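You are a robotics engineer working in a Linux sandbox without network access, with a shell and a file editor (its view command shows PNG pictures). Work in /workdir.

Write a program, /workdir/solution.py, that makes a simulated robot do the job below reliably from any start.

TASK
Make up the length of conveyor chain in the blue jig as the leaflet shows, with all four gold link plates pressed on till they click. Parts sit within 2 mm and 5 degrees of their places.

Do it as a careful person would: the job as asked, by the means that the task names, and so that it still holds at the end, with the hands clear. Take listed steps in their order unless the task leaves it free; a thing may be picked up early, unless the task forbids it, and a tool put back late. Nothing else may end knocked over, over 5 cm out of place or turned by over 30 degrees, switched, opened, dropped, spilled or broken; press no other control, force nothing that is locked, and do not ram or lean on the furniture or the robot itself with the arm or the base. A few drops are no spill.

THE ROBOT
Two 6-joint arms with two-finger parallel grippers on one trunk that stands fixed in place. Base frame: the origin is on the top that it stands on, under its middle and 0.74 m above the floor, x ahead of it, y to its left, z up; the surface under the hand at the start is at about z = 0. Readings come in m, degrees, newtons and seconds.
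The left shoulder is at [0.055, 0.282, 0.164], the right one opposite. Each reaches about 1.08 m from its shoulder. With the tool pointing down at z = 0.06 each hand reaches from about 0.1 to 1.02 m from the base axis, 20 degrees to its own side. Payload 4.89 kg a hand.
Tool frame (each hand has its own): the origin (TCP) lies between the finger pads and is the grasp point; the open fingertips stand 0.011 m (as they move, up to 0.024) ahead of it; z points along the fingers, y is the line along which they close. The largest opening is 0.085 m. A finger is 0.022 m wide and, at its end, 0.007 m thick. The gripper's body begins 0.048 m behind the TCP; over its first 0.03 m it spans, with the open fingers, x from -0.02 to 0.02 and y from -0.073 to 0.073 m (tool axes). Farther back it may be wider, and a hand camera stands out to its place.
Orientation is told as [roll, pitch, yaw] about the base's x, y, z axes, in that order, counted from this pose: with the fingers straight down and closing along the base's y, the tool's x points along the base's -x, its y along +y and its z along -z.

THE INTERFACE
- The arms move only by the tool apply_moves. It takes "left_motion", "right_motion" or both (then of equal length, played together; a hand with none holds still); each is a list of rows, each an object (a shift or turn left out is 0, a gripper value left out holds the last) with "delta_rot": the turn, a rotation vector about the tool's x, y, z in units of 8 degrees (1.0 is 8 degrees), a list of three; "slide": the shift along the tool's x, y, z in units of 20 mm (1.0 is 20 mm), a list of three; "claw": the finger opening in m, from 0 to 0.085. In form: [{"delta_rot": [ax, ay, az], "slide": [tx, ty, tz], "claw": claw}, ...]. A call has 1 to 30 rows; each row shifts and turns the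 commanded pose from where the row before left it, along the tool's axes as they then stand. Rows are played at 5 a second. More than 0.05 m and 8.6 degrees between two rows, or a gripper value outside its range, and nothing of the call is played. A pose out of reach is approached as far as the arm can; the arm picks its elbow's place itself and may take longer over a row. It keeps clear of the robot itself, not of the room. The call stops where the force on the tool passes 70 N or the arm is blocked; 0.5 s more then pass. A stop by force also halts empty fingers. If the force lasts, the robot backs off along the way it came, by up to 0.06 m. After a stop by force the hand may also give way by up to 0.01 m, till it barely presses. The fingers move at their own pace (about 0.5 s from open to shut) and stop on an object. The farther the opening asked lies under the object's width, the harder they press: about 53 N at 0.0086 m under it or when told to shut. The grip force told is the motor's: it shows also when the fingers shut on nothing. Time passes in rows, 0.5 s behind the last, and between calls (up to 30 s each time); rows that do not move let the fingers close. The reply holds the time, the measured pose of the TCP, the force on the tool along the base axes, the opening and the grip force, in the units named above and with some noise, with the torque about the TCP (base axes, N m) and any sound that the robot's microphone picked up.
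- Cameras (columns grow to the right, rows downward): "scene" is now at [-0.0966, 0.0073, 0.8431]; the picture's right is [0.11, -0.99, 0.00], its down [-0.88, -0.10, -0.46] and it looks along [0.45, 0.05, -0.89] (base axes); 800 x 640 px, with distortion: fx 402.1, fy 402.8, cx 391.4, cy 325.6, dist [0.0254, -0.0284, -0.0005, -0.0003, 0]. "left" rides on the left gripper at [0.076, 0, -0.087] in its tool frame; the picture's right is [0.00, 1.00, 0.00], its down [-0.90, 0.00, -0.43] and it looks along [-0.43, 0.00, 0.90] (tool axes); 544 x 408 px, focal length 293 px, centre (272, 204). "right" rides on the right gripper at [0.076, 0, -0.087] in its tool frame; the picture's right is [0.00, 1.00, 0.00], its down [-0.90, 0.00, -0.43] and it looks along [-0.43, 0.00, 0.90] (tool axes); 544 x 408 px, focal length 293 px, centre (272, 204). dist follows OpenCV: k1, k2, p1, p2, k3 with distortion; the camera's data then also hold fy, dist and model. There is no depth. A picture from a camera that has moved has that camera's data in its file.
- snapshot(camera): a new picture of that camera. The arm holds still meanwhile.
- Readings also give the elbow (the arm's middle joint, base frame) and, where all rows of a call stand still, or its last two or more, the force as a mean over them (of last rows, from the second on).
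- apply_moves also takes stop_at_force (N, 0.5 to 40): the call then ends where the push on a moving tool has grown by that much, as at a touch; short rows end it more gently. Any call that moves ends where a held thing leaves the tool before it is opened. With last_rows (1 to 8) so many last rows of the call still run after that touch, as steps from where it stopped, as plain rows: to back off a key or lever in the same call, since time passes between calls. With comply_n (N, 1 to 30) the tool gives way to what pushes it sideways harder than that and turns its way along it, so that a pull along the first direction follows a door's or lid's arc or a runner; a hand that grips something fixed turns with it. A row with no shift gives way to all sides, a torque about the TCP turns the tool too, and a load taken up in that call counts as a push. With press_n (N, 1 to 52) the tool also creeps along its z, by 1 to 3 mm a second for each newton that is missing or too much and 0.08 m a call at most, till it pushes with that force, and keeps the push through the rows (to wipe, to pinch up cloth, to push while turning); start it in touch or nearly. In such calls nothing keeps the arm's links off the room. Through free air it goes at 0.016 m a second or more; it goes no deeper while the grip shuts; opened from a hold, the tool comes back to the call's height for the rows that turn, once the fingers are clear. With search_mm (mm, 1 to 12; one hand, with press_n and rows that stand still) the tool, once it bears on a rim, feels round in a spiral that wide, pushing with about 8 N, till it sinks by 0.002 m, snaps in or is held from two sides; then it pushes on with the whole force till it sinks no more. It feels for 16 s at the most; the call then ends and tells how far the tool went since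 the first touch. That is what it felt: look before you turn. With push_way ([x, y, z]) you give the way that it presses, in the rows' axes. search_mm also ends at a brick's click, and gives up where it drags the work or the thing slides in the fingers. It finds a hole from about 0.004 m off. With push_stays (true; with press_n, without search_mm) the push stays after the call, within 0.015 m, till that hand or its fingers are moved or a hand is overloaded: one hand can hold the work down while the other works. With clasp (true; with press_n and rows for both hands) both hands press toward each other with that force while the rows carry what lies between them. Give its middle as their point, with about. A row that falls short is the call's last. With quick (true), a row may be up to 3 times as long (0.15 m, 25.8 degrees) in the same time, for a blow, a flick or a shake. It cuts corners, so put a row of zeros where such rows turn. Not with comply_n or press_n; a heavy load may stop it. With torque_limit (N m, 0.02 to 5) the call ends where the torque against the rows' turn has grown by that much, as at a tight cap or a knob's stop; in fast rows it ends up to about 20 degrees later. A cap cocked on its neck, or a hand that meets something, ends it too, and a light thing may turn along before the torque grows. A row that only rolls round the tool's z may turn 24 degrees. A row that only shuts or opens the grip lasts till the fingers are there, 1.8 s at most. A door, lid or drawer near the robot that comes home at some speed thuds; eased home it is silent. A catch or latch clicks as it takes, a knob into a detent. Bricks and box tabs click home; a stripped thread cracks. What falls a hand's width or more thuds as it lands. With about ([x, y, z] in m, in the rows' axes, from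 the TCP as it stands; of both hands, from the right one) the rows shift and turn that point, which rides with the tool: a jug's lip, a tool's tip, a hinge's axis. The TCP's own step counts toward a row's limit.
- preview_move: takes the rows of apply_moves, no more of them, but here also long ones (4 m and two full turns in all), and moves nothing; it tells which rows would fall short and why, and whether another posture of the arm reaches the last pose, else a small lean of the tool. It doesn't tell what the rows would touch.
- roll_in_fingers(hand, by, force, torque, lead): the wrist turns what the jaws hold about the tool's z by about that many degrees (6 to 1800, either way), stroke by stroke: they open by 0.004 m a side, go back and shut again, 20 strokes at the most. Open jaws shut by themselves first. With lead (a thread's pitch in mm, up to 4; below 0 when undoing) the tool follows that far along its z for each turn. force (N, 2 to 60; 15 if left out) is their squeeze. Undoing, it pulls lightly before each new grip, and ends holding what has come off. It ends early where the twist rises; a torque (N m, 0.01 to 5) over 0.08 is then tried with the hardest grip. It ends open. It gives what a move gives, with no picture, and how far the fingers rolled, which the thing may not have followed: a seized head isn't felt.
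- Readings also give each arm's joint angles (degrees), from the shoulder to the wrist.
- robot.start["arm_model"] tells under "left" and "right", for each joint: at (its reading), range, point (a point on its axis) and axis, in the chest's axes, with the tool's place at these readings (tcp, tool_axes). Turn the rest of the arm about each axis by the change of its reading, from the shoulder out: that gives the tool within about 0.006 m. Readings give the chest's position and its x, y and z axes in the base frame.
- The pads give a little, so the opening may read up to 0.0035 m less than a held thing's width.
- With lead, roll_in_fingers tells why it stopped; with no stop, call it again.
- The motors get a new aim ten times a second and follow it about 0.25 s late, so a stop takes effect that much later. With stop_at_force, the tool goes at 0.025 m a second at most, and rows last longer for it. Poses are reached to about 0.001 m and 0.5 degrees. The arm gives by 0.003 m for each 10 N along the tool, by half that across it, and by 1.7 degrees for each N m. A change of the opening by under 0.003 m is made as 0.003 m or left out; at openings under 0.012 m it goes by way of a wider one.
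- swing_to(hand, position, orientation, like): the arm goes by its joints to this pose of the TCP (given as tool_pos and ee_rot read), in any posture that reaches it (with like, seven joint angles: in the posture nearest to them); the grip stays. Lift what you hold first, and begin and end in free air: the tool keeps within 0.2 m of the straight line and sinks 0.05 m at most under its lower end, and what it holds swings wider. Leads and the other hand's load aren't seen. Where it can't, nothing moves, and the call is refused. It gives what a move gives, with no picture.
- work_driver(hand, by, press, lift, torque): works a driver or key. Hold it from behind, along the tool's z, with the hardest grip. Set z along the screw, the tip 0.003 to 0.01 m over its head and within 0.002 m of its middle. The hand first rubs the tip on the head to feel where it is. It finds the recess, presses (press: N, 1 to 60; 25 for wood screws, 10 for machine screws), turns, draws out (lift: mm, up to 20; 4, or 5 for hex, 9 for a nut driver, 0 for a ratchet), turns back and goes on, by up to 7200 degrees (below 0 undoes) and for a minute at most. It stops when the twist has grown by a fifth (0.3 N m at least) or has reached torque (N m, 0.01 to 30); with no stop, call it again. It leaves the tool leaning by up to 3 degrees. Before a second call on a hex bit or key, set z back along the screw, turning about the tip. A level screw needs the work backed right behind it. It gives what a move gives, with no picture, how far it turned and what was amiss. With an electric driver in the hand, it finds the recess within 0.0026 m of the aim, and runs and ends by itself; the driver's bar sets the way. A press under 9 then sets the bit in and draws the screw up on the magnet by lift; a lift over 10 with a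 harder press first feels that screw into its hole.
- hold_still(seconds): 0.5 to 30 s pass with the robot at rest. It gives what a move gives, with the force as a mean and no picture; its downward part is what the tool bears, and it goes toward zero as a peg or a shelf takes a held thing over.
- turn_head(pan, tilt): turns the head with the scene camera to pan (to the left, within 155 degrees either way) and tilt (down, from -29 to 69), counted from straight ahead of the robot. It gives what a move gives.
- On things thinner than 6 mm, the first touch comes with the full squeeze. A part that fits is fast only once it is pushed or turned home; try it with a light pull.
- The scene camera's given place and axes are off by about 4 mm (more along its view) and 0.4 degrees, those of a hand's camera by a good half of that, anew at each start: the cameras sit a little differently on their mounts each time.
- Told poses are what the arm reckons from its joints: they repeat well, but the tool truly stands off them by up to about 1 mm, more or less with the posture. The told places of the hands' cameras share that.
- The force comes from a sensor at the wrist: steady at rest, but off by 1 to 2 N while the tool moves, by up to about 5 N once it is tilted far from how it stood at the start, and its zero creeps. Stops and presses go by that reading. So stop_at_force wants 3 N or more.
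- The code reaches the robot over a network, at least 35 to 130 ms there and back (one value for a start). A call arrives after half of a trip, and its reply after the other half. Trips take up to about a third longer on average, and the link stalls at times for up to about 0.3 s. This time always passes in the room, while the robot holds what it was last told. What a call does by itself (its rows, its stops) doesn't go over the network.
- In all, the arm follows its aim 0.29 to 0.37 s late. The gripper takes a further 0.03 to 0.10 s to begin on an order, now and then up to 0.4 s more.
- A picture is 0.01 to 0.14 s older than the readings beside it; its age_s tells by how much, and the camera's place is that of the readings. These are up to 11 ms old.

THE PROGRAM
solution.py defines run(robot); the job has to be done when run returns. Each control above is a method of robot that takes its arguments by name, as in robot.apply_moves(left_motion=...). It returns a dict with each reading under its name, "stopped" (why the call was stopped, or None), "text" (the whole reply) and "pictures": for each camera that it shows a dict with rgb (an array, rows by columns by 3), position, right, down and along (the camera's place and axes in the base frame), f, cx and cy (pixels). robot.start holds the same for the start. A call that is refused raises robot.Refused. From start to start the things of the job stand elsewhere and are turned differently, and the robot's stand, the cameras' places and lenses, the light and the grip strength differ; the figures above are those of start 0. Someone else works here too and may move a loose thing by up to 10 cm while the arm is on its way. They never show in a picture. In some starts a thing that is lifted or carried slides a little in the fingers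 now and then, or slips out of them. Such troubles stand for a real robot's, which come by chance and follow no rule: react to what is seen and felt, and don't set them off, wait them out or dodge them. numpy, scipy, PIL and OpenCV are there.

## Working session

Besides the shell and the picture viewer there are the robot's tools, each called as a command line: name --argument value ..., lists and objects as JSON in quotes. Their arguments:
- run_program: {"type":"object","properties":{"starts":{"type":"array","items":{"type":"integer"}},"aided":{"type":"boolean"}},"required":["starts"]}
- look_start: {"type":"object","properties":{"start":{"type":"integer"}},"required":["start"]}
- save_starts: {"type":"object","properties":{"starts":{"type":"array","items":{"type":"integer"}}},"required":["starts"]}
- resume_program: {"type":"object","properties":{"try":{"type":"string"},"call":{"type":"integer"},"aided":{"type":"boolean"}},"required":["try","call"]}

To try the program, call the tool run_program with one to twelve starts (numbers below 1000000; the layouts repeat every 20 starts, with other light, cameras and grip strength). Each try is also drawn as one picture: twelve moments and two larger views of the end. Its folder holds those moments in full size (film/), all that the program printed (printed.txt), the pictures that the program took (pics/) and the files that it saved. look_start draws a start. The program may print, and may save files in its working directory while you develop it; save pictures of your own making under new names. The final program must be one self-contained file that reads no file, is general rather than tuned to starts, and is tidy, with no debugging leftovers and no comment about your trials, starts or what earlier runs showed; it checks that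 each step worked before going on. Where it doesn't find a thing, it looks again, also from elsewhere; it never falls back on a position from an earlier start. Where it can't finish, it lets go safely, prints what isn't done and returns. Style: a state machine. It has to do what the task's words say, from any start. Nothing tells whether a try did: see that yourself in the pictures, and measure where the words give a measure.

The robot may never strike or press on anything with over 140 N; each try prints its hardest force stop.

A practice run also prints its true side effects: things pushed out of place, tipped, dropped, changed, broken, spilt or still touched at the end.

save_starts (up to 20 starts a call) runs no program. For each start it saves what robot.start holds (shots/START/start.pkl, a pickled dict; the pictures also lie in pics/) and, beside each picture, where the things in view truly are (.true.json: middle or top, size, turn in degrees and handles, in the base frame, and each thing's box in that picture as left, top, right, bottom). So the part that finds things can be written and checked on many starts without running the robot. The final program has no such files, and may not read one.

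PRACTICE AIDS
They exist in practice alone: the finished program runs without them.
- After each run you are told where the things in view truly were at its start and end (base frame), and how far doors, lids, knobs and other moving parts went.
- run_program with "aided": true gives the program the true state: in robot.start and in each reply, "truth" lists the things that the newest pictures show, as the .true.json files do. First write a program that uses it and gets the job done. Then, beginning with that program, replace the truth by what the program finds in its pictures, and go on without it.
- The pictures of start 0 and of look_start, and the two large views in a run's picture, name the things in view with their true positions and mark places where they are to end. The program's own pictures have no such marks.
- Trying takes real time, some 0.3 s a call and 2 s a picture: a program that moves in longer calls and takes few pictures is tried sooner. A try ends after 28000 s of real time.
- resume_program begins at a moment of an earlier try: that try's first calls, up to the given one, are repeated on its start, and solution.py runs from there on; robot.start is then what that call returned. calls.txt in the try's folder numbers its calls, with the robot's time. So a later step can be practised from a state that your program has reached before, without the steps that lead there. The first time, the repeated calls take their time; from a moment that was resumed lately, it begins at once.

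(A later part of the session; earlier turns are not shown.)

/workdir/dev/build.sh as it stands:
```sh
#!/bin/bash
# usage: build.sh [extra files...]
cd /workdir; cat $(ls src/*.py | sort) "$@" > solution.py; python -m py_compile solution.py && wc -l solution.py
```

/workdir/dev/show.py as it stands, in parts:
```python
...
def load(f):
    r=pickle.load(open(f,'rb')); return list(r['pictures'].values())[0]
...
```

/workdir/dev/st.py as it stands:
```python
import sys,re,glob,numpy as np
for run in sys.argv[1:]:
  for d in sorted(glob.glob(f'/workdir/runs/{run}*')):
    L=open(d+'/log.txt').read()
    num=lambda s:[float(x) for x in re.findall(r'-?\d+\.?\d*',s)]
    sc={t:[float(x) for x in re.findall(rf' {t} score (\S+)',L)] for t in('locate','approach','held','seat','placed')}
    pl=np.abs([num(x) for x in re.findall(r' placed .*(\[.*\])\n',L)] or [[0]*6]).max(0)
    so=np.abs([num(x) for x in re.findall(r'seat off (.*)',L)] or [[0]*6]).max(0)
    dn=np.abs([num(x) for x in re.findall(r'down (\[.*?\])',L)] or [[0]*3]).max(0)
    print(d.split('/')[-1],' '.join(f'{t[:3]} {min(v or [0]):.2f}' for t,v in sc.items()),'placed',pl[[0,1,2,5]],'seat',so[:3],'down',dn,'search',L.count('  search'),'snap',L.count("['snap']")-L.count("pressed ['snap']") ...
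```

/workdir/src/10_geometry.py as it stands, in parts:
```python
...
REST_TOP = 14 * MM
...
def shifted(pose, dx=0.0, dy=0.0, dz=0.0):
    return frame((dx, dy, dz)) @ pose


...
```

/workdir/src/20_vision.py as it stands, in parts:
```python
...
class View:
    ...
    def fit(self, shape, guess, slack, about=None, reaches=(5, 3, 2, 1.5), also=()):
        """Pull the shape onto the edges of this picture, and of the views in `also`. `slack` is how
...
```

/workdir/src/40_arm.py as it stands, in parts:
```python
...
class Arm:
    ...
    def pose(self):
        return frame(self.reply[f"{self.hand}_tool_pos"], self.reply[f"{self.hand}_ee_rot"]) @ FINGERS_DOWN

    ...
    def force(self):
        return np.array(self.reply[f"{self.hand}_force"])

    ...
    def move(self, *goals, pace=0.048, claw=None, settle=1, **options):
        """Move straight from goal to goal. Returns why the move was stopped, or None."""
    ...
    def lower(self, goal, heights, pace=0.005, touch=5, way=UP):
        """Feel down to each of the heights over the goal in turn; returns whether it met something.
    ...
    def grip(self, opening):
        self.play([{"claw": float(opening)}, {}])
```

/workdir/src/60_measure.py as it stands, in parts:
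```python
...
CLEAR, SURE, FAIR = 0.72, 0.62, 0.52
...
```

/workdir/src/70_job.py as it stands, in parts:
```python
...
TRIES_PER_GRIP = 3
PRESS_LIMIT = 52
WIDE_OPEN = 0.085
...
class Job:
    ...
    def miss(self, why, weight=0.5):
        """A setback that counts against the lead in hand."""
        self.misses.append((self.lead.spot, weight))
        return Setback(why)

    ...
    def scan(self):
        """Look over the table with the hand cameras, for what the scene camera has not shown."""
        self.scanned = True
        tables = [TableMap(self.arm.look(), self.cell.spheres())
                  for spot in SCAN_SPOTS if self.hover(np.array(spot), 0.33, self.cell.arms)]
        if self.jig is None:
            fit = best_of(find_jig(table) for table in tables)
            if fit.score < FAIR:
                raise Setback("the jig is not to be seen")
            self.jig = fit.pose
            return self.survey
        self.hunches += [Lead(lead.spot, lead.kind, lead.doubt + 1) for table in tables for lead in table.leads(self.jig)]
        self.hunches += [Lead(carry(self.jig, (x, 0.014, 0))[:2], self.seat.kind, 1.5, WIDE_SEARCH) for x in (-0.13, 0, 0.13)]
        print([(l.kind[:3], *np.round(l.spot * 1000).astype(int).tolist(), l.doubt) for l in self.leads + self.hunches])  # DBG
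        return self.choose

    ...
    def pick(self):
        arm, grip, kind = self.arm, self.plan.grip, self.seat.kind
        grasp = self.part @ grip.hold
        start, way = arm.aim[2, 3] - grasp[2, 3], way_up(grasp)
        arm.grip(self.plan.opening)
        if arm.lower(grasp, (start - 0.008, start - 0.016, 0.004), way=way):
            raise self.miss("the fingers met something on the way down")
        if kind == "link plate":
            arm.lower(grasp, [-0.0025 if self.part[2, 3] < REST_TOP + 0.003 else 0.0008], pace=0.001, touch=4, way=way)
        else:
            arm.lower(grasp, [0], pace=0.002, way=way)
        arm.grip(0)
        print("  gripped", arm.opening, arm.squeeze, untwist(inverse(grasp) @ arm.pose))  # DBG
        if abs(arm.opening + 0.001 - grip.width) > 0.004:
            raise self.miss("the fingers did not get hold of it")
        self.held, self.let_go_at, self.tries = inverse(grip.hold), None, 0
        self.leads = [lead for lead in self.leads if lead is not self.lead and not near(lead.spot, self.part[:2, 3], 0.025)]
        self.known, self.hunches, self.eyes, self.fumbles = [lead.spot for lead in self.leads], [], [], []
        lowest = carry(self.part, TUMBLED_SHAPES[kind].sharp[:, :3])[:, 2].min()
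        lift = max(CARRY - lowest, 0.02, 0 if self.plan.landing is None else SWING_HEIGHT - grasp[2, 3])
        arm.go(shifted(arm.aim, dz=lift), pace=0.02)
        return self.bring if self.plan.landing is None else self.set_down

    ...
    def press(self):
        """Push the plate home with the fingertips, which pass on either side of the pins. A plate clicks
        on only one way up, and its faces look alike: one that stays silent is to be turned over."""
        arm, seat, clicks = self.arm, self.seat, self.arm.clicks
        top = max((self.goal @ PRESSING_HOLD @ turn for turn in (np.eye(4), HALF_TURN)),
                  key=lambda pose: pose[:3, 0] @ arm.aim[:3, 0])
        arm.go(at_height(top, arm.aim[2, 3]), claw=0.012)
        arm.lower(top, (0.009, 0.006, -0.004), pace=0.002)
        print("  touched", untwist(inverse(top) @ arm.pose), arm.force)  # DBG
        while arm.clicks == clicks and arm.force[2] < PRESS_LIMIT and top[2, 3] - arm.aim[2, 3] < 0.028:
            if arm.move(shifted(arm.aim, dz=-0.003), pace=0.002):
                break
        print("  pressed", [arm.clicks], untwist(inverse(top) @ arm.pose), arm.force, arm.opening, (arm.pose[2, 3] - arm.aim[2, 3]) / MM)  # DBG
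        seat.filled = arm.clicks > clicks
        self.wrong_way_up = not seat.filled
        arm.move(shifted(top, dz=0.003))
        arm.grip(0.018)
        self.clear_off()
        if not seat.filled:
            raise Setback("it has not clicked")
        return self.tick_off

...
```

```bash
cd /workdir; grep -hE "touched|pressed" runs/017_start*/log.txt | cut -c1-200; grep -n "press" runs/024_start14/calls.txt | head
```

```text
  touched [-0.06  0.49 -1.52 -0.07 -0.05  0.16] [ 0.3 -0.5  1.4]
  pressed [1] [-0.15  0.39 -0.02  0.03 -0.05  0.26] [-3.9 -6.4 26.2] 0.012 10.500000000000023
  touched [-0.06  0.01 -1.49  0.19 -0.18  0.19] [-0.6 -0.4  1.2]
  pressed [2] [-0.16  0.21  0.11  0.09 -0.08  0.19] [-4.9 -5.7 27.3] 0.012 10.40000000000002
  touched [-0.2  -0.3  -1.26 -0.39  0.12 -0.07] [ 0.  -0.4  0.9]
  pressed [3] [ 0.01 -0.91  0.33  0.01  0.12 -0.07] [-2.9 -6.7 28.1] 0.012 10.40000000000002
  touched [ 0.01 -0.26 -1.17  0.09  0.21  0.05] [-0.1 -0.5  0.9]
  pressed [4] [-0.08 -0.57  0.43  0.19  0.11 -0.05] [-6.7 -4.4 40. ] 0.012 14.40000000000001
  touched [-0.37 -0.14 -2.07 -0.07 -0.26  0.29] [-0.2 -0.5  1.2]
  pressed [1] [-0.27 -0.44 -0.37  0.03 -0.16  0.29] [-3.6 -4.4 17.6] 0.0121 6.3
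  touched [ 0.1  -0.51 -2.27  0.    0.1  -0.08] [ 0.3 -0.6  0.2]
  pressed [2] [-0.3  -0.52 -0.67  0.1   0.1  -0.08] [-2.7 -6.  26.9] 0.0121 10.400000000000006
  touched [ 0.2  -0.29 -1.33  0.14 -0.16 -0.07] [ 0.  -0.4  0.5]
  pressed [3] [ 0.2  -0.49 -0.13  0.04 -0.06 -0.07] [-4.5 -3.9 19.7] 0.0121 6.800000000000014
  touched [ 0.09 -0.18 -1.23  0.05 -0.02  0.12] [-0.6 -0.2  0.7]
  pressed [4] [ 0.09  0.62  0.36 -0.05 -0.12  0.02] [-6.6 -5.8 39.3] 0.0128 14.40000000000001
  touched [-0.4   0.58 -1.35 -0.02 -0.05  0.06] [-0.2  0.1  1.3]
  pressed [1] [-0.5   0.78 -0.35  0.08  0.15  0.06] [-5.5  2.8 30.4] 0.012 11.000000000000009
  touched [-0.03  0.25 -1.38  0.11 -0.02  0.02] [-0.2  0.1  1.6]
  pressed [2] [-0.43  0.46  0.02  0.01  0.18 -0.18] [-8.5  5.  41.3] 0.0116 14.600000000000016
  touched [ 0.56  0.52 -0.99 -0.27 -0.18 -0.06] [ 0.8 -0.6  0.4]
  pressed [1] [ 0.36  0.32  0.41 -0.17  0.12  0.04] [-4.8 -9.3 34.7] 0.0124 14.600000000000016
  touched [-0.28 -0.07 -0.69  0.07 -0.12  0.21] [ 0.8 -0.4 -0.1]
  pressed [2] [-0.57 -0.77  0.81 -0.03 -0.02  0.11] [-3.6 -7.3 34.5] 0.012 14.500000000000027
```

```bash
cd /workdir; awk '{ if ($0 ~ / 7[56][0-9]\.[0-9]/) print }' runs/024_start14/calls.txt | cut -c1-220 | tail -22; sed -n 1,3p runs/024_start14/calls.txt | cut -c1-200
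```

```text
438 750.6 s apply_moves
439 751.8 s apply_moves
440 753.0 s apply_moves
441 754.7 s apply_moves
442 756.1 s apply_moves
443 757.5 s apply_moves
444 758.9 s apply_moves
445 760.3 s apply_moves
446 761.7 s apply_moves
447 763.1 s apply_moves
448 764.7 s apply_moves
449 765.9 s apply_moves
450 767.3 s apply_moves
451 768.7 s apply_moves
452 769.7 s apply_moves
1 1.2 s apply_moves
2 2.5 s apply_moves
3 3.6 s turn_head
```

```bash
cd /workdir; sed -n 108,137p runs/024_start14/log.txt | cut -c1-200
```

```text
  #37 held score 0.91 n 97 at [310.21 -90.93  63.63] yaw -89.8 tilt 0.1 [ 0.03 -0.04  0.2  -0.01  0.08 -0.05]
  #38 seat score 0.74 n 606 at [309.67 -60.16  -0.09] yaw -89.9 tilt 0.3 
  seat off [ 0.63 -0.36 -0.3  -0.14  0.1  -0.04]
  mouth [-0.24 -0.24  0.16  0.01  0.19] down [-0.03 -0.1   0.31] [-1.7  0.1  4.2]
  touched [-0.41 -0.24 -0.04 -0.17 -0.07 -0.24] [-0.5 -1.   0.8]
  pressed [1] [-1.01  0.66 -0.05 -0.37 -0.17 -0.14] [-6.7  9.2 56. ] 0.0121 24.00000000000002
  ! 1022.9 [] stopped in row 2 (left hand): the held thing left the tool; the commanded pose is now the measured one [309.5 -91.7  75.5] 0.0101
link plate 3: it has not clicked
[1026.7] survey link plate 3
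[('lin', 517, 68, 0), ('lin', 310, -92, -1.5)]
[844.6] locate link plate 3
  #39 locate score 0.49 n 116 at [280.23 -64.79  14.29] yaw 90.4 tilt 0.0 
  truth [([0.31, -0.029, 0.047], -90.0, 0), ([0.31, -0.092, 0.047], -90.0, 180)] fit mid [309.97 -92.4   46.72]
  #40 search score 0.83 n 99 at [310.04 -92.41  44.72] yaw -90.1 tilt 2.2 
  #41 search score 0.83 n 99 at [310.04 -92.41  44.72] yaw -90.1 tilt 2.2 
  grip 20.1 right 0.025 2 (array([ 0.5 , -0.36,  0.  ]), 0, 0)
  #42 approach score 0.91 n 93 at [309.95 -92.63  44.77] yaw -90.1 tilt 2.1 [ 0.22 -0.09  0.05 -0.07 -0.03 -0.  ]
  gripped 0.0 33.0 [ 0.51  0.07 -7.06 -0.09 -0.54  0.1 ]
link plate 3: the fingers did not get hold of it
[1076.2] survey link plate 3
[('lin', 517, 68, 0), ('lin', 310, -92, -1.5)]
[1086.0] locate link plate 3
  #43 locate score 0.25 n 33 at [294.35 -68.37  14.33] yaw 94.9 tilt 0.0 
  truth [([0.31, -0.029, 0.047], -90.0, 0), ([0.31, -0.092, 0.047], -89.0, 180)] fit mid [309.88 -91.42  46.76]
  #44 search score 0.90 n 99 at [309.89 -91.41  44.76] yaw -89.5 tilt 0.3 
  #45 search score 0.90 n 99 at [309.89 -91.41  44.76] yaw -89.5 tilt 0.3 
  grip 20.0 right 0.025 0 (array([ 0.51, -0.36,  0.  ]), 0, 0)
  #46 approach score 0.88 n 99 at [309.34 -91.47  44.87] yaw -89.4 tilt 0.3 [ 0.06 -0.54  0.11  0.   -0.02  0.05]
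  gripped 0.0216 46.3 [ 0.09  0.03 -0.66  0.07 -0.18  0.28]
  landed [-0.4   0.7  -0.82  0.2  -0.4   0.1 ] [ 0.2 -0.6  0.2]
```

```bash
cd /workdir; python - <<'EOF'
import re
p='src/70_job.py'; s=open(p).read()
old=s[s.index('        if kind == "link plate":\n            arm.lower(grasp, [-0.0025'):s.index('        arm.grip(0)\n')]
new='''        last = 0 if kind != "link plate" else -0.0025 if self.part[2, 3] < REST_TOP + 0.003 else 0.0008
        for _ in range(2):
            arm.lower(grasp, [last], pace=0.001 if kind == "link plate" else 0.002, touch=4, way=way)
            if arm.pose[2, 3] < grasp[2, 3] + 0.003:
                break
        else:
            raise self.miss("the fingers stopped short of it")
'''
s=s.replace(old,new)
s=s.replace('''            if arm.move(shifted(arm.aim, dz=-0.003), pace=0.002):
''','''            if arm.move(shifted(arm.aim, dz=-0.003 if arm.force[2] < 35 else -0.002), pace=0.002):
''')
s=s.replace("PRESS_LIMIT = 52","PRESS_LIMIT = 50")
s=s.replace('''        if fit.score < FAIR:
            raise self.miss("it does not lie where it seemed to", 1)''','''        if fit.score < (FAIR + SURE) / 2:
            raise self.miss("it does not lie where it seemed to", 1)''')
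open(p,'w').write(s)
EOF
dev/build.sh dev/dbg.py
```

```text
1760 solution.py
```

run_program --starts '[6,7,8,9,11,12]'

```text
start 6: the program ran to its end; ended at 627 s after 430 calls; force stops 0; side effects: none; picture: runs/025_start6/film.png
truly, at the start (base frame, m): roller link middle [0.415, 0.251, 0.014], turned 5.0 degrees; roller link middle [0.317, 0.293, 0.014], turned -26.0 degrees; roller link middle [0.602, 0.339, 0.014], turned 35.0 degrees; roller link middle [0.464, 0.364, 0.014], turned 135.0 degrees; carrier link middle [0.191, 0.049, 0.02], turned -31.0 degrees; pin link middle [0.411, -0.329, 0.02], turned -95.0 degrees; carrier link middle [0.438, -0.21, 0.02], turned -62.0 degrees; pin link middle [0.375, -0.429, 0.02], turned -156.0 degrees; link plate middle [0.502, 0.081, 0.016], turned -8.0 degrees; link plate middle [0.495, 0.023, 0.016], turned -8.0 degrees; link plate middle [0.487, -0.034, 0.016], turned -8.0 degrees; link plate middle [0.479, -0.092, 0.016], turned -8.0 degrees; leaflet middle [0.671, -0.009, 0.133], turned -94.0 degrees; plate rest middle [0.491, -0.006, 0.007], turned -98.0 degrees
truly, at the end (base frame, m): roller link middle [0.31, 0.104, 0.03], turned 91.0 degrees; roller link middle [0.31, 0.167, 0.03], turned 90.0 degrees; roller link middle [0.31, -0.024, 0.03], turned -91.0 degrees; roller link middle [0.31, -0.087, 0.03], turned 90.0 degrees; roller link middle [0.311, 0.039, 0.03], turned 90.0 degrees; carrier link middle [0.333, 0.135, 0.032], turned -90.0 degrees; pin link middle [0.311, 0.071, 0.032], turned -90.0 degrees; carrier link middle [0.333, 0.007, 0.032], turned -91.0 degrees; pin link middle [0.31, -0.056, 0.032], turned -90.0 degrees; link plate middle [0.31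, 0.135, 0.047], turned -90.0 degrees; link plate middle [0.311, 0.071, 0.047], turned -90.0 degrees; link plate middle [0.31, 0.008, 0.047], turned -92.0 degrees; link plate middle [0.31, -0.056, 0.047], turned -90.0 degrees
The chain is made up, with all four plates clicked on.

start 7: the program ran to its end; ended at 662 s after 433 calls; force stops 0; side effects: none; picture: runs/025_start7/film.png
truly, at the start (base frame, m): roller link middle [0.369, 0.454, 0.014], turned -90.0 degrees; roller link middle [0.137, 0.167, 0.014], turned -9.0 degrees; roller link middle [0.357, 0.298, 0.014], turned -122.0 degrees; roller link middle [0.186, 0.245, 0.014], turned 70.0 degrees; roller link middle [0.418, 0.311, 0.014], turned -105.0 degrees; carrier link middle [0.188, -0.038, 0.02], turned 155.0 degrees; pin link middle [0.417, -0.278, 0.02], turned -161.0 degrees; carrier link middle [0.287, -0.222, 0.02], turned 155.0 degrees; pin link middle [0.416, -0.419, 0.02], turned -155.0 degrees; link plate middle [0.479, 0.199, 0.016], turned -1.0 degrees; link plate middle [0.478, 0.141, 0.016], turned -1.0 degrees; link plate middle [0.478, 0.083, 0.016], turned -1.0 degrees; link plate middle [0.477, 0.025, 0.016], turned -1.0 degrees; leaflet middle [0.646, 0.114, 0.133], turned -85.0 degrees; plate rest middle [0.478, 0.112, 0.007], turned -91.0 degrees
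truly, at the end (base frame, m): roller link middle [0.31, -0.087, 0.03], turned 89.0 degrees; roller link middle [0.31, 0.103, 0.03], turned -90.0 degrees; roller link middle [0.31, 0.167, 0.03], turned -90.0 degrees; roller link middle [0.311, 0.04, 0.03], turned 90.0 degrees; roller link middle [0.311, -0.024, 0.03], turned -90.0 degrees; carrier link middle [0.333, 0.135, 0.032], turned -90.0 degrees; pin link middle [0.311, 0.071, 0.032], turned -90.0 degrees; carrier link middle [0.333, 0.008, 0.032], turned -90.0 degrees; pin link middle [0.31, -0.056, 0.032], turned -90.0 degrees; link plate middle [0.31, -0.056, 0.047], turned -90.0 degrees; link plate middle [0.31, 0.135, 0.047], turned -90.0 degrees; link plate middle [0.311, 0.071, 0.047], turned -90.0 degrees; link plate middle [0.311, 0.008, 0.047], turned -90.0 degrees
The chain is made up, with all four plates clicked on.

start 8: the program ran to its end; ended at 696 s after 464 calls; force stops 0; side effects: none; picture: runs/025_start8/film.png
truly, at the start (base frame, m): roller link middle [0.432, 0.191, 0.014], turned -26.0 degrees; roller link middle [0.181, 0.079, 0.014], turned 152.0 degrees; roller link middle [0.555, 0.383, 0.014], turned -144.0 degrees; roller link middle [0.079, 0.195, 0.014], turned -92.0 degrees; roller link middle [0.25, 0.364, 0.014], turned -45.0 degrees; carrier link middle [0.404, -0.202, 0.02], turned -65.0 degrees; pin link middle [0.392, -0.321, 0.02], turned 108.0 degrees; carrier link middle [0.204, -0.228, 0.02], turned 133.0 degrees; pin link middle [0.264, -0.309, 0.02], turned 170.0 degrees; link plate middle [0.491, 0.063, 0.016], turned -14.0 degrees; link plate middle [0.477, 0.007, 0.016], turned -14.0 degrees; link plate middle [0.462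, -0.05, 0.016], turned -14.0 degrees; link plate middle [0.448, -0.106, 0.016], turned -14.0 degrees; leaflet middle [0.675, 0.028, 0.133], turned -90.0 degrees; plate rest middle [0.469, -0.021, 0.007], turned -104.0 degrees
truly, at the end (base frame, m): roller link middle [0.31, 0.167, 0.03], turned -90.0 degrees; roller link middle [0.31, 0.103, 0.03], turned 90.0 degrees; roller link middle [0.31, -0.087, 0.03], turned 89.0 degrees; roller link middle [0.31, 0.04, 0.03], turned -91.0 degrees; roller link middle [0.311, -0.024, 0.03], turned -89.0 degrees; carrier link middle [0.333, 0.135, 0.032], turned -90.0 degrees; pin link middle [0.311, -0.056, 0.032], turned 90.0 degrees; carrier link middle [0.333, 0.008, 0.032], turned -90.0 degrees; pin link middle [0.311, 0.071, 0.032], turned -90.0 degrees; link plate middle [0.31, 0.135, 0.047], turned -90.0 degrees; link plate middle [0.311, 0.071, 0.047], turned -90.0 degrees; link plate middle [0.31, 0.008, 0.047], turned -90.0 degrees; link plate middle [0.311, -0.056, 0.047], turned -90.0 degrees
roller link 3: stopped in row 6 (right hand): the held thing left the tool; the commanded pose is no
LOST at [256.8  93.1  90. ] 346.2
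The chain is made up, with all four plates clicked on.

start 9: the program ran to its end; ended at 740 s after 477 calls; force stops 0; side effects: none; picture: runs/025_start9/film.png
truly, at the start (base frame, m): roller link middle [0.19, 0.142, 0.014], turned -61.0 degrees; roller link middle [0.505, 0.333, 0.014], turned 38.0 degrees; roller link middle [0.146, 0.27, 0.014], turned -143.0 degrees; roller link middle [0.481, 0.159, 0.014], turned -146.0 degrees; roller link middle [0.345, 0.37, 0.014], turned 108.0 degrees; carrier link middle [0.214, -0.346, 0.02], turned 106.0 degrees; pin link middle [0.402, -0.249, 0.02], turned 102.0 degrees; carrier link middle [0.208, 0.023, 0.02], turned 75.0 degrees; pin link middle [0.294, -0.246, 0.02], turned -145.0 degrees; link plate middle [0.475, 0.072, 0.016], turned 3.0 degrees; link plate middle [0.478, 0.014, 0.016], turned 3.0 degrees; link plate middle [0.481, -0.044, 0.016], turned 3.0 degrees; link plate middle [0.484, -0.102, 0.016], turned 3.0 degrees; leaflet middle [0.665, -0.033, 0.133], turned -92.0 degrees; plate rest middle [0.479, -0.015, 0.007], turned -87.0 degrees
truly, at the end (base frame, m): roller link middle [0.31, 0.167, 0.03], turned -90.0 degrees; roller link middle [0.31, -0.087, 0.03], turned 89.0 degrees; roller link middle [0.311, 0.04, 0.03], turned -90.0 degrees; roller link middle [0.311, 0.103, 0.03], turned -90.0 degrees; roller link middle [0.311, -0.023, 0.03], turned 90.0 degrees; carrier link middle [0.333, 0.009, 0.032], turned -90.0 degrees; pin link middle [0.311, -0.055, 0.032], turned 90.0 degrees; carrier link middle [0.333, 0.135, 0.032], turned -90.0 degrees; pin link middle [0.311, 0.072, 0.032], turned -90.0 degrees; link plate middle [0.31, 0.136,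 0.047], turned 90.0 degrees; link plate middle [0.311, 0.072, 0.047], turned 90.0 degrees; link plate middle [0.311, 0.009, 0.047], turned 90.0 degrees; link plate middle [0.311, -0.055, 0.047], turned 90.0 degrees
carrier link 2: it is no longer where it was
pin link 2: stopped in row 5 (left hand): the held thing left the tool; the commanded pose is now th
LOST at [ 401.1 -248.6  106.4] 288.2
The chain is made up, with all four plates clicked on.

start 11: the program ran to its end; ended at 649 s after 425 calls; force stops 0; side effects: none; picture: runs/025_start11/film.png
truly, at the start (base frame, m): roller link middle [0.284, 0.181, 0.014], turned 64.0 degrees; roller link middle [0.13, -0.039, 0.014], turned -137.0 degrees; roller link middle [0.443, 0.074, 0.014], turned 127.0 degrees; roller link middle [0.09, 0.145, 0.014], turned -16.0 degrees; roller link middle [0.324, 0.339, 0.014], turned -46.0 degrees; carrier link middle [0.145, -0.219, 0.02], turned -105.0 degrees; carrier link middle [0.376, -0.274, 0.02], turned 95.0 degrees; pin link middle [0.436, -0.377, 0.02], turned 118.0 degrees; link plate middle [0.442, -0.022, 0.016], turned -5.0 degrees; link plate middle [0.437, -0.079, 0.016], turned -5.0 degrees; link plate middle [0.432, -0.137, 0.016], turned -5.0 degrees; link plate middle [0.427, -0.195, 0.016], turned -5.0 degrees; leaflet middle [0.638, -0.02, 0.133], turned -84.0 degrees; plate rest middle [0.435, -0.108, 0.007], turned -95.0 degrees
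truly, at the end (base frame, m): roller link middle [0.26, 0.067, 0.03], turned 90.0 degrees; roller link middle [0.26, 0.004, 0.03], turned -89.0 degrees; roller link middle [0.26, -0.059, 0.03], turned 90.0 degrees; roller link middle [0.261, -0.123, 0.03], turned -90.0 degrees; roller link middle [0.26, -0.187, 0.03], turned -90.0 degrees; carrier link middle [0.283, 0.035, 0.032], turned -91.0 degrees; pin link middle [0.261, -0.155, 0.032], turned -90.0 degrees; carrier link middle [0.283, -0.091, 0.032], turned -90.0 degrees; pin link middle [0.26, -0.028, 0.032], turned 90.0 degrees; link plate middle [0.26, 0.036, 0.047], turned 89.0 degrees; link plate middle [0.26, -0.028, 0.047], turned 90.0 degrees; link plate middle [0.26, -0.091, 0.047], turned 90.0 degrees; link plate middle [0.261, -0.154, 0.047], turned 90.0 degrees
The chain is made up, with all four plates clicked on.

start 12: the program ran to its end; ended at 730 s after 462 calls; force stops 0; side effects: none; picture: runs/025_start12/film.png
truly, at the start (base frame, m): roller link middle [0.223, -0.042, 0.014], turned -136.0 degrees; roller link middle [0.262, 0.237, 0.014], turned -88.0 degrees; roller link middle [0.398, 0.188, 0.014], turned -150.0 degrees; roller link middle [0.455, 0.334, 0.014], turned -32.0 degrees; roller link middle [0.178, 0.133, 0.014], turned -53.0 degrees; carrier link middle [0.209, -0.129, 0.02], turned 96.0 degrees; pin link middle [0.194, -0.216, 0.02], turned 146.0 degrees; carrier link middle [0.32, -0.309, 0.02], turned 2.0 degrees; pin link middle [0.088, -0.206, 0.02], turned 53.0 degrees; link plate middle [0.446, 0.007, 0.016], turned 3.0 degrees; link plate middle [0.449, -0.051, 0.016], turned 3.0 degrees; link plate middle [0.452, -0.109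, 0.016], turned 3.0 degrees; link plate middle [0.454, -0.167, 0.016], turned 3.0 degrees; leaflet middle [0.624, -0.053, 0.133], turned -90.0 degrees; plate rest middle [0.45, -0.08, 0.007], turned -87.0 degrees
truly, at the end (base frame, m): roller link middle [0.31, 0.067, 0.03], turned -90.0 degrees; roller link middle [0.31, -0.124, 0.03], turned -89.0 degrees; roller link middle [0.311, -0.06, 0.03], turned -90.0 degrees; roller link middle [0.31, -0.187, 0.03], turned -91.0 degrees; roller link middle [0.311, 0.004, 0.03], turned -90.0 degrees; carrier link middle [0.333, 0.036, 0.032], turned -89.0 degrees; pin link middle [0.311, -0.028, 0.032], turned -90.0 degrees; carrier link middle [0.333, -0.092, 0.032], turned -90.0 degrees; pin link middle [0.31, -0.156, 0.032], turned 90.0 degrees; link plate middle [0.31, 0.036, 0.047], turned 91.0 degrees; link plate middle [0.311, -0.028, 0.047], turned 90.0 degrees; link plate middle [0.31, -0.092, 0.047], turned 90.0 degrees; link plate middle [0.31, -0.156, 0.047], turned 90.0 degrees
roller link 1: it does not sit right
link plate 2: stopped in row 4 (right hand): the held thing left the tool; the commanded pose is now
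LOST at [449.9 -56.6  85.6] 558.9
The chain is made up, with all four plates clicked on.
```

```bash
cd /workdir; python dev/st.py 025 | cut -c1-230; grep -n -B7 -A12 "does not sit right" runs/025_start12/log.txt | cut -c1-200; grep -n -B4 -A8 "no longer" runs/025_start9/log.txt | cut -c1-200
```

```text
025_start11 loc 0.75 app 0.74 hel 0.68 sea 0.66 pla 0.62 placed [0.72 0.96 0.58 0.39] seat [0.7  0.74 0.88] down [0.67 0.9  1.53] search 0 snap 4 press [30, 24, 40, 32]
025_start12 loc 0.32 app 0.79 hel 0.71 sea 0.58 pla 0.49 placed [0.64 0.61 0.54 0.48] seat [0.74 0.62 0.68] down [0.54 0.84 3.63] search 1 snap 4 press [20, 35, 23, 32]
025_start6 loc 0.76 app 0.79 hel 0.66 sea 0.66 pla 0.60 placed [0.64 0.44 0.3  0.5 ] seat [0.71 0.32 0.39] down [1.14 0.63 1.79] search 0 snap 4 press [38, 23, 28, 28]
025_start7 loc 0.80 app 0.81 hel 0.71 sea 0.67 pla 0.59 placed [0.65 0.44 0.34 0.38] seat [0.53 0.57 0.47] down [1.13 0.85 3.33] search 1 snap 4 press [31, 22, 36, 21]
025_start8 loc 0.77 app 0.82 hel 0.77 sea 0.66 pla 0.61 placed [0.62 0.5  0.46 0.28] seat [1.   0.29 0.69] down [0.98 0.73 2.03] search 0 snap 4 press [38, 39, 22, 28]
025_start9 loc 0.78 app 0.06 hel 0.68 sea 0.70 pla 0.63 placed [0.71 0.43 0.46 0.71] seat [0.57 0.69 0.62] down [0.81 0.75 3.6 ] search 1 snap 4 press [26, 31, 26, 38]
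74-  #37 held score 0.72 n 159 at [310.19  66.84  63.62] yaw 89.8 tilt 0.4 [ 0.23  0.02 -0.31  0.07  0.08  0.02]
75-  #38 seat score 0.83 n 329 at [309.94 -59.02  -0.27] yaw -89.9 tilt 0.2 
76-  seat off [ 0.74  0.16 -0.16  0.07 -0.04  0.06]
77-  mouth [ 0.6  -0.18  0.15  0.08  0.  ] down [-0.22 -0.4  -0.05] [-0.3  0.4  0. ]
78-  #39 seat score 0.80 n 397 at [309.92 -59.32  -0.19] yaw -90.0 tilt 0.2 
79-  seat off [ 0.51  0.03 -0.64  0.    0.21 -0.02]
80-  #40 placed score 0.49 n 177 at [309.95  67.67  15.41] yaw -90.0 tilt 0.2 [ 0.05  0.09 -0.08  0.18  0.02 -0.04]
81:roller link 1: it does not sit right
82-[291.4] survey roller link 1
83-[('lin', 457, 4, 0), ('lin', 459, -54, 0), ('lin', 466, -171, 0), ('lin', 463, -113, 0), ('rol', 464, 334, 0), ('rol', 272, 236, 0), ('rol', 186, 132, 0), ('rol', 409, 188, 0), ('rol', 310, 68, -1.
84-[181.2] locate roller link 1
85-  #41 locate score 0.32 n 127 at [305.17  66.71   0.38] yaw 103.7 tilt 0.0 
86-  #42 search score 0.69 n 194 at [310.49  67.46  16.4 ] yaw -89.8 tilt 0.2 
87-  #43 search score 0.69 n 194 at [310.49  67.46  16.4 ] yaw -89.8 tilt 0.2 
88-[317.4] locate roller link 2
89-  #44 locate score 0.82 n 196 at [178.05 133.25   0.34] yaw 126.9 tilt 0.0 
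90-  grip 0.1 right 0.023 0 None
91-  #45 approach score 0.82 n 192 at [178.28 132.92   0.21] yaw 126.8 tilt 0.0 [-0.41  0.02 -0.14 -0.01 -0.01 -0.  ]
92-  gripped 0.022 45.9 [ 0.12  0.5  -0.32 -0.06 -0.11  0.05]
93-  #46 held score 0.73 n 157 at [310.52   3.65  64.39] yaw 89.8 tilt 0.4 [-0.04 -0.09 -0.14  0.06 -0.16 -0.06]
31-[120.2] locate carrier link 2
32-  #17 locate score 0.90 n 173 at [ 236.34 -340.21    0.17] yaw 105.7 tilt 0.0 
33-  grip 0.8 left 0.0413 0 None
34-  #18 approach score 0.06 n 210 at [ 242.68 -335.28    0.16] yaw 107.3 tilt 0.0 [ 3.02 -7.45 -0.01  0.   -0.    1.6 ]
35:carrier link 2: it is no longer where it was
36-[155.1] survey carrier link 2
37-[('lin', 476, 75, 0), ('lin', 478, 17, 0), ('lin', 483, -99, 0), ('lin', 480, -41, 0), ('rol', 342, 373, 0), ('rol', 190, 145, 0), ('rol', 481, 164, 0), ('rol', 145, 273, 0), ('rol', 508, 339, 0), 
38-[134.1] locate carrier link 2
39-  #19 locate score 0.94 n 194 at [ 303.28 -325.64   -0.75] yaw 109.7 tilt 0.0 
40-  grip 0.1 left 0.0413 0 None
41-  #20 approach score 0.92 n 209 at [ 303.26 -325.56   -0.62] yaw 109.6 tilt 0.1 [ 0.08 -0.01  0.13 -0.05  0.01 -0.09]
42-  gripped 0.0416 52.0 [-0.22  0.07 -0.63 -0.16 -0.19 -0.03]
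43-  #21 held score 0.87 n 174 at [310.11   8.28  61.84] yaw -90.3 tilt 0.4 [ 0.19 -0.27 -0.57 -0.13 -0.13  0.07]
```

View /workdir/runs/025_start12/film.png

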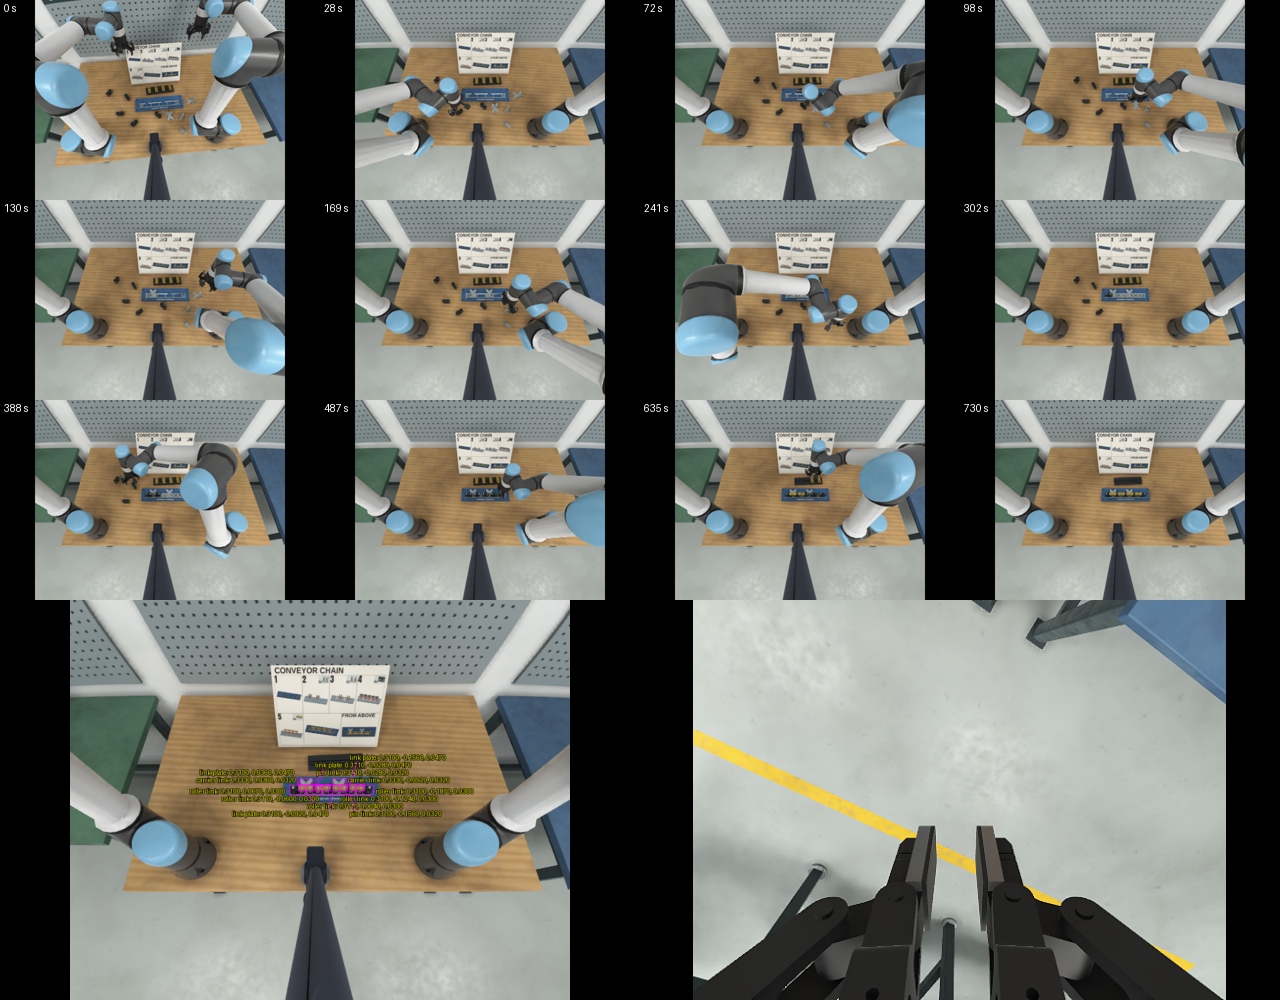

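```bash
cd /workdir; python dev/dm.py 025_start12 4 0.8 37 40 42 43 >/dev/null 2>&1; cat dev/dm.py | head -30; ls shots | tr '\n' ' '; ls shots/3 shots/3/pics
```

```text
import sys,glob,cv2,numpy as np
run,cols,sc=sys.argv[1],int(sys.argv[2]),float(sys.argv[3])
fs=[]
for a in sys.argv[4:]:
    fs+=sorted(glob.glob(f'/workdir/runs/{run}/d{int(a):03d}_*.jpg' if a.isdigit() else f'/workdir/runs/{run}/d*_{a}.jpg'))
ims=[cv2.resize(cv2.imread(f),None,fx=sc,fy=sc,interpolation=cv2.INTER_AREA) for f in fs]
rows=[np.hstack(ims[i:i+cols]) for i in range(0,len(ims),cols)]
w=max(r.shape[1] for r in rows)
cv2.imwrite('/workdir/dev/a.png',np.vstack([np.pad(r,((0,0),(0,w-r.shape[1]),(0,0))) for r in rows]))
0 1 10 11 12 13 14 15 16 17 18 19 2 3 4 5 6 7 8 9 shots/3:
pics
start.pkl

shots/3/pics:
000_left.json
000_left.png
000_left.true.json
000_right.json
000_right.png
000_right.true.json
000_scene.json
000_scene.png
000_scene.true.json
```

View /workdir/dev/a.png

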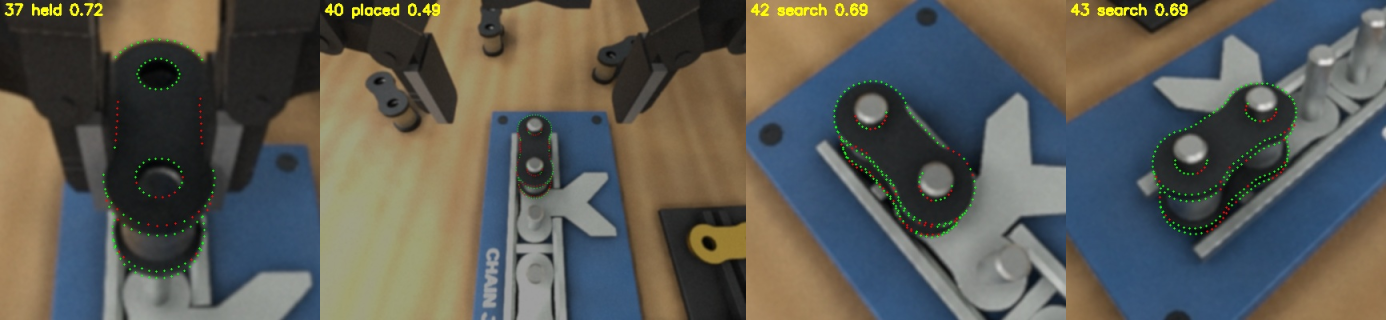

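```bash
cd /workdir; python - <<'EOF'
import cv2,json,numpy as np
ims=[]
for s in range(20):
    t=json.load(open(f'shots/{s}/pics/000_scene.true.json'))
    t=t if isinstance(t,list) else t.get('things',t)
    L=[x for x in t if x['name']=='leaflet']
    im=cv2.imread(f'shots/{s}/pics/000_scene.png')
    if not L: ims.append(np.zeros((200,260,3),np.uint8)); continue
    l,tp,r,b=[int(v) for v in L[0]['box']]
    ims.append(cv2.resize(im[max(tp,0):b,max(l,0):r],(260,200),interpolation=cv2.INTER_CUBIC))
cv2.imwrite('dev/a.png',np.vstack([np.hstack(ims[i:i+5]) for i in range(0,20,5)]))
EOF
```

```text
(no output)
```

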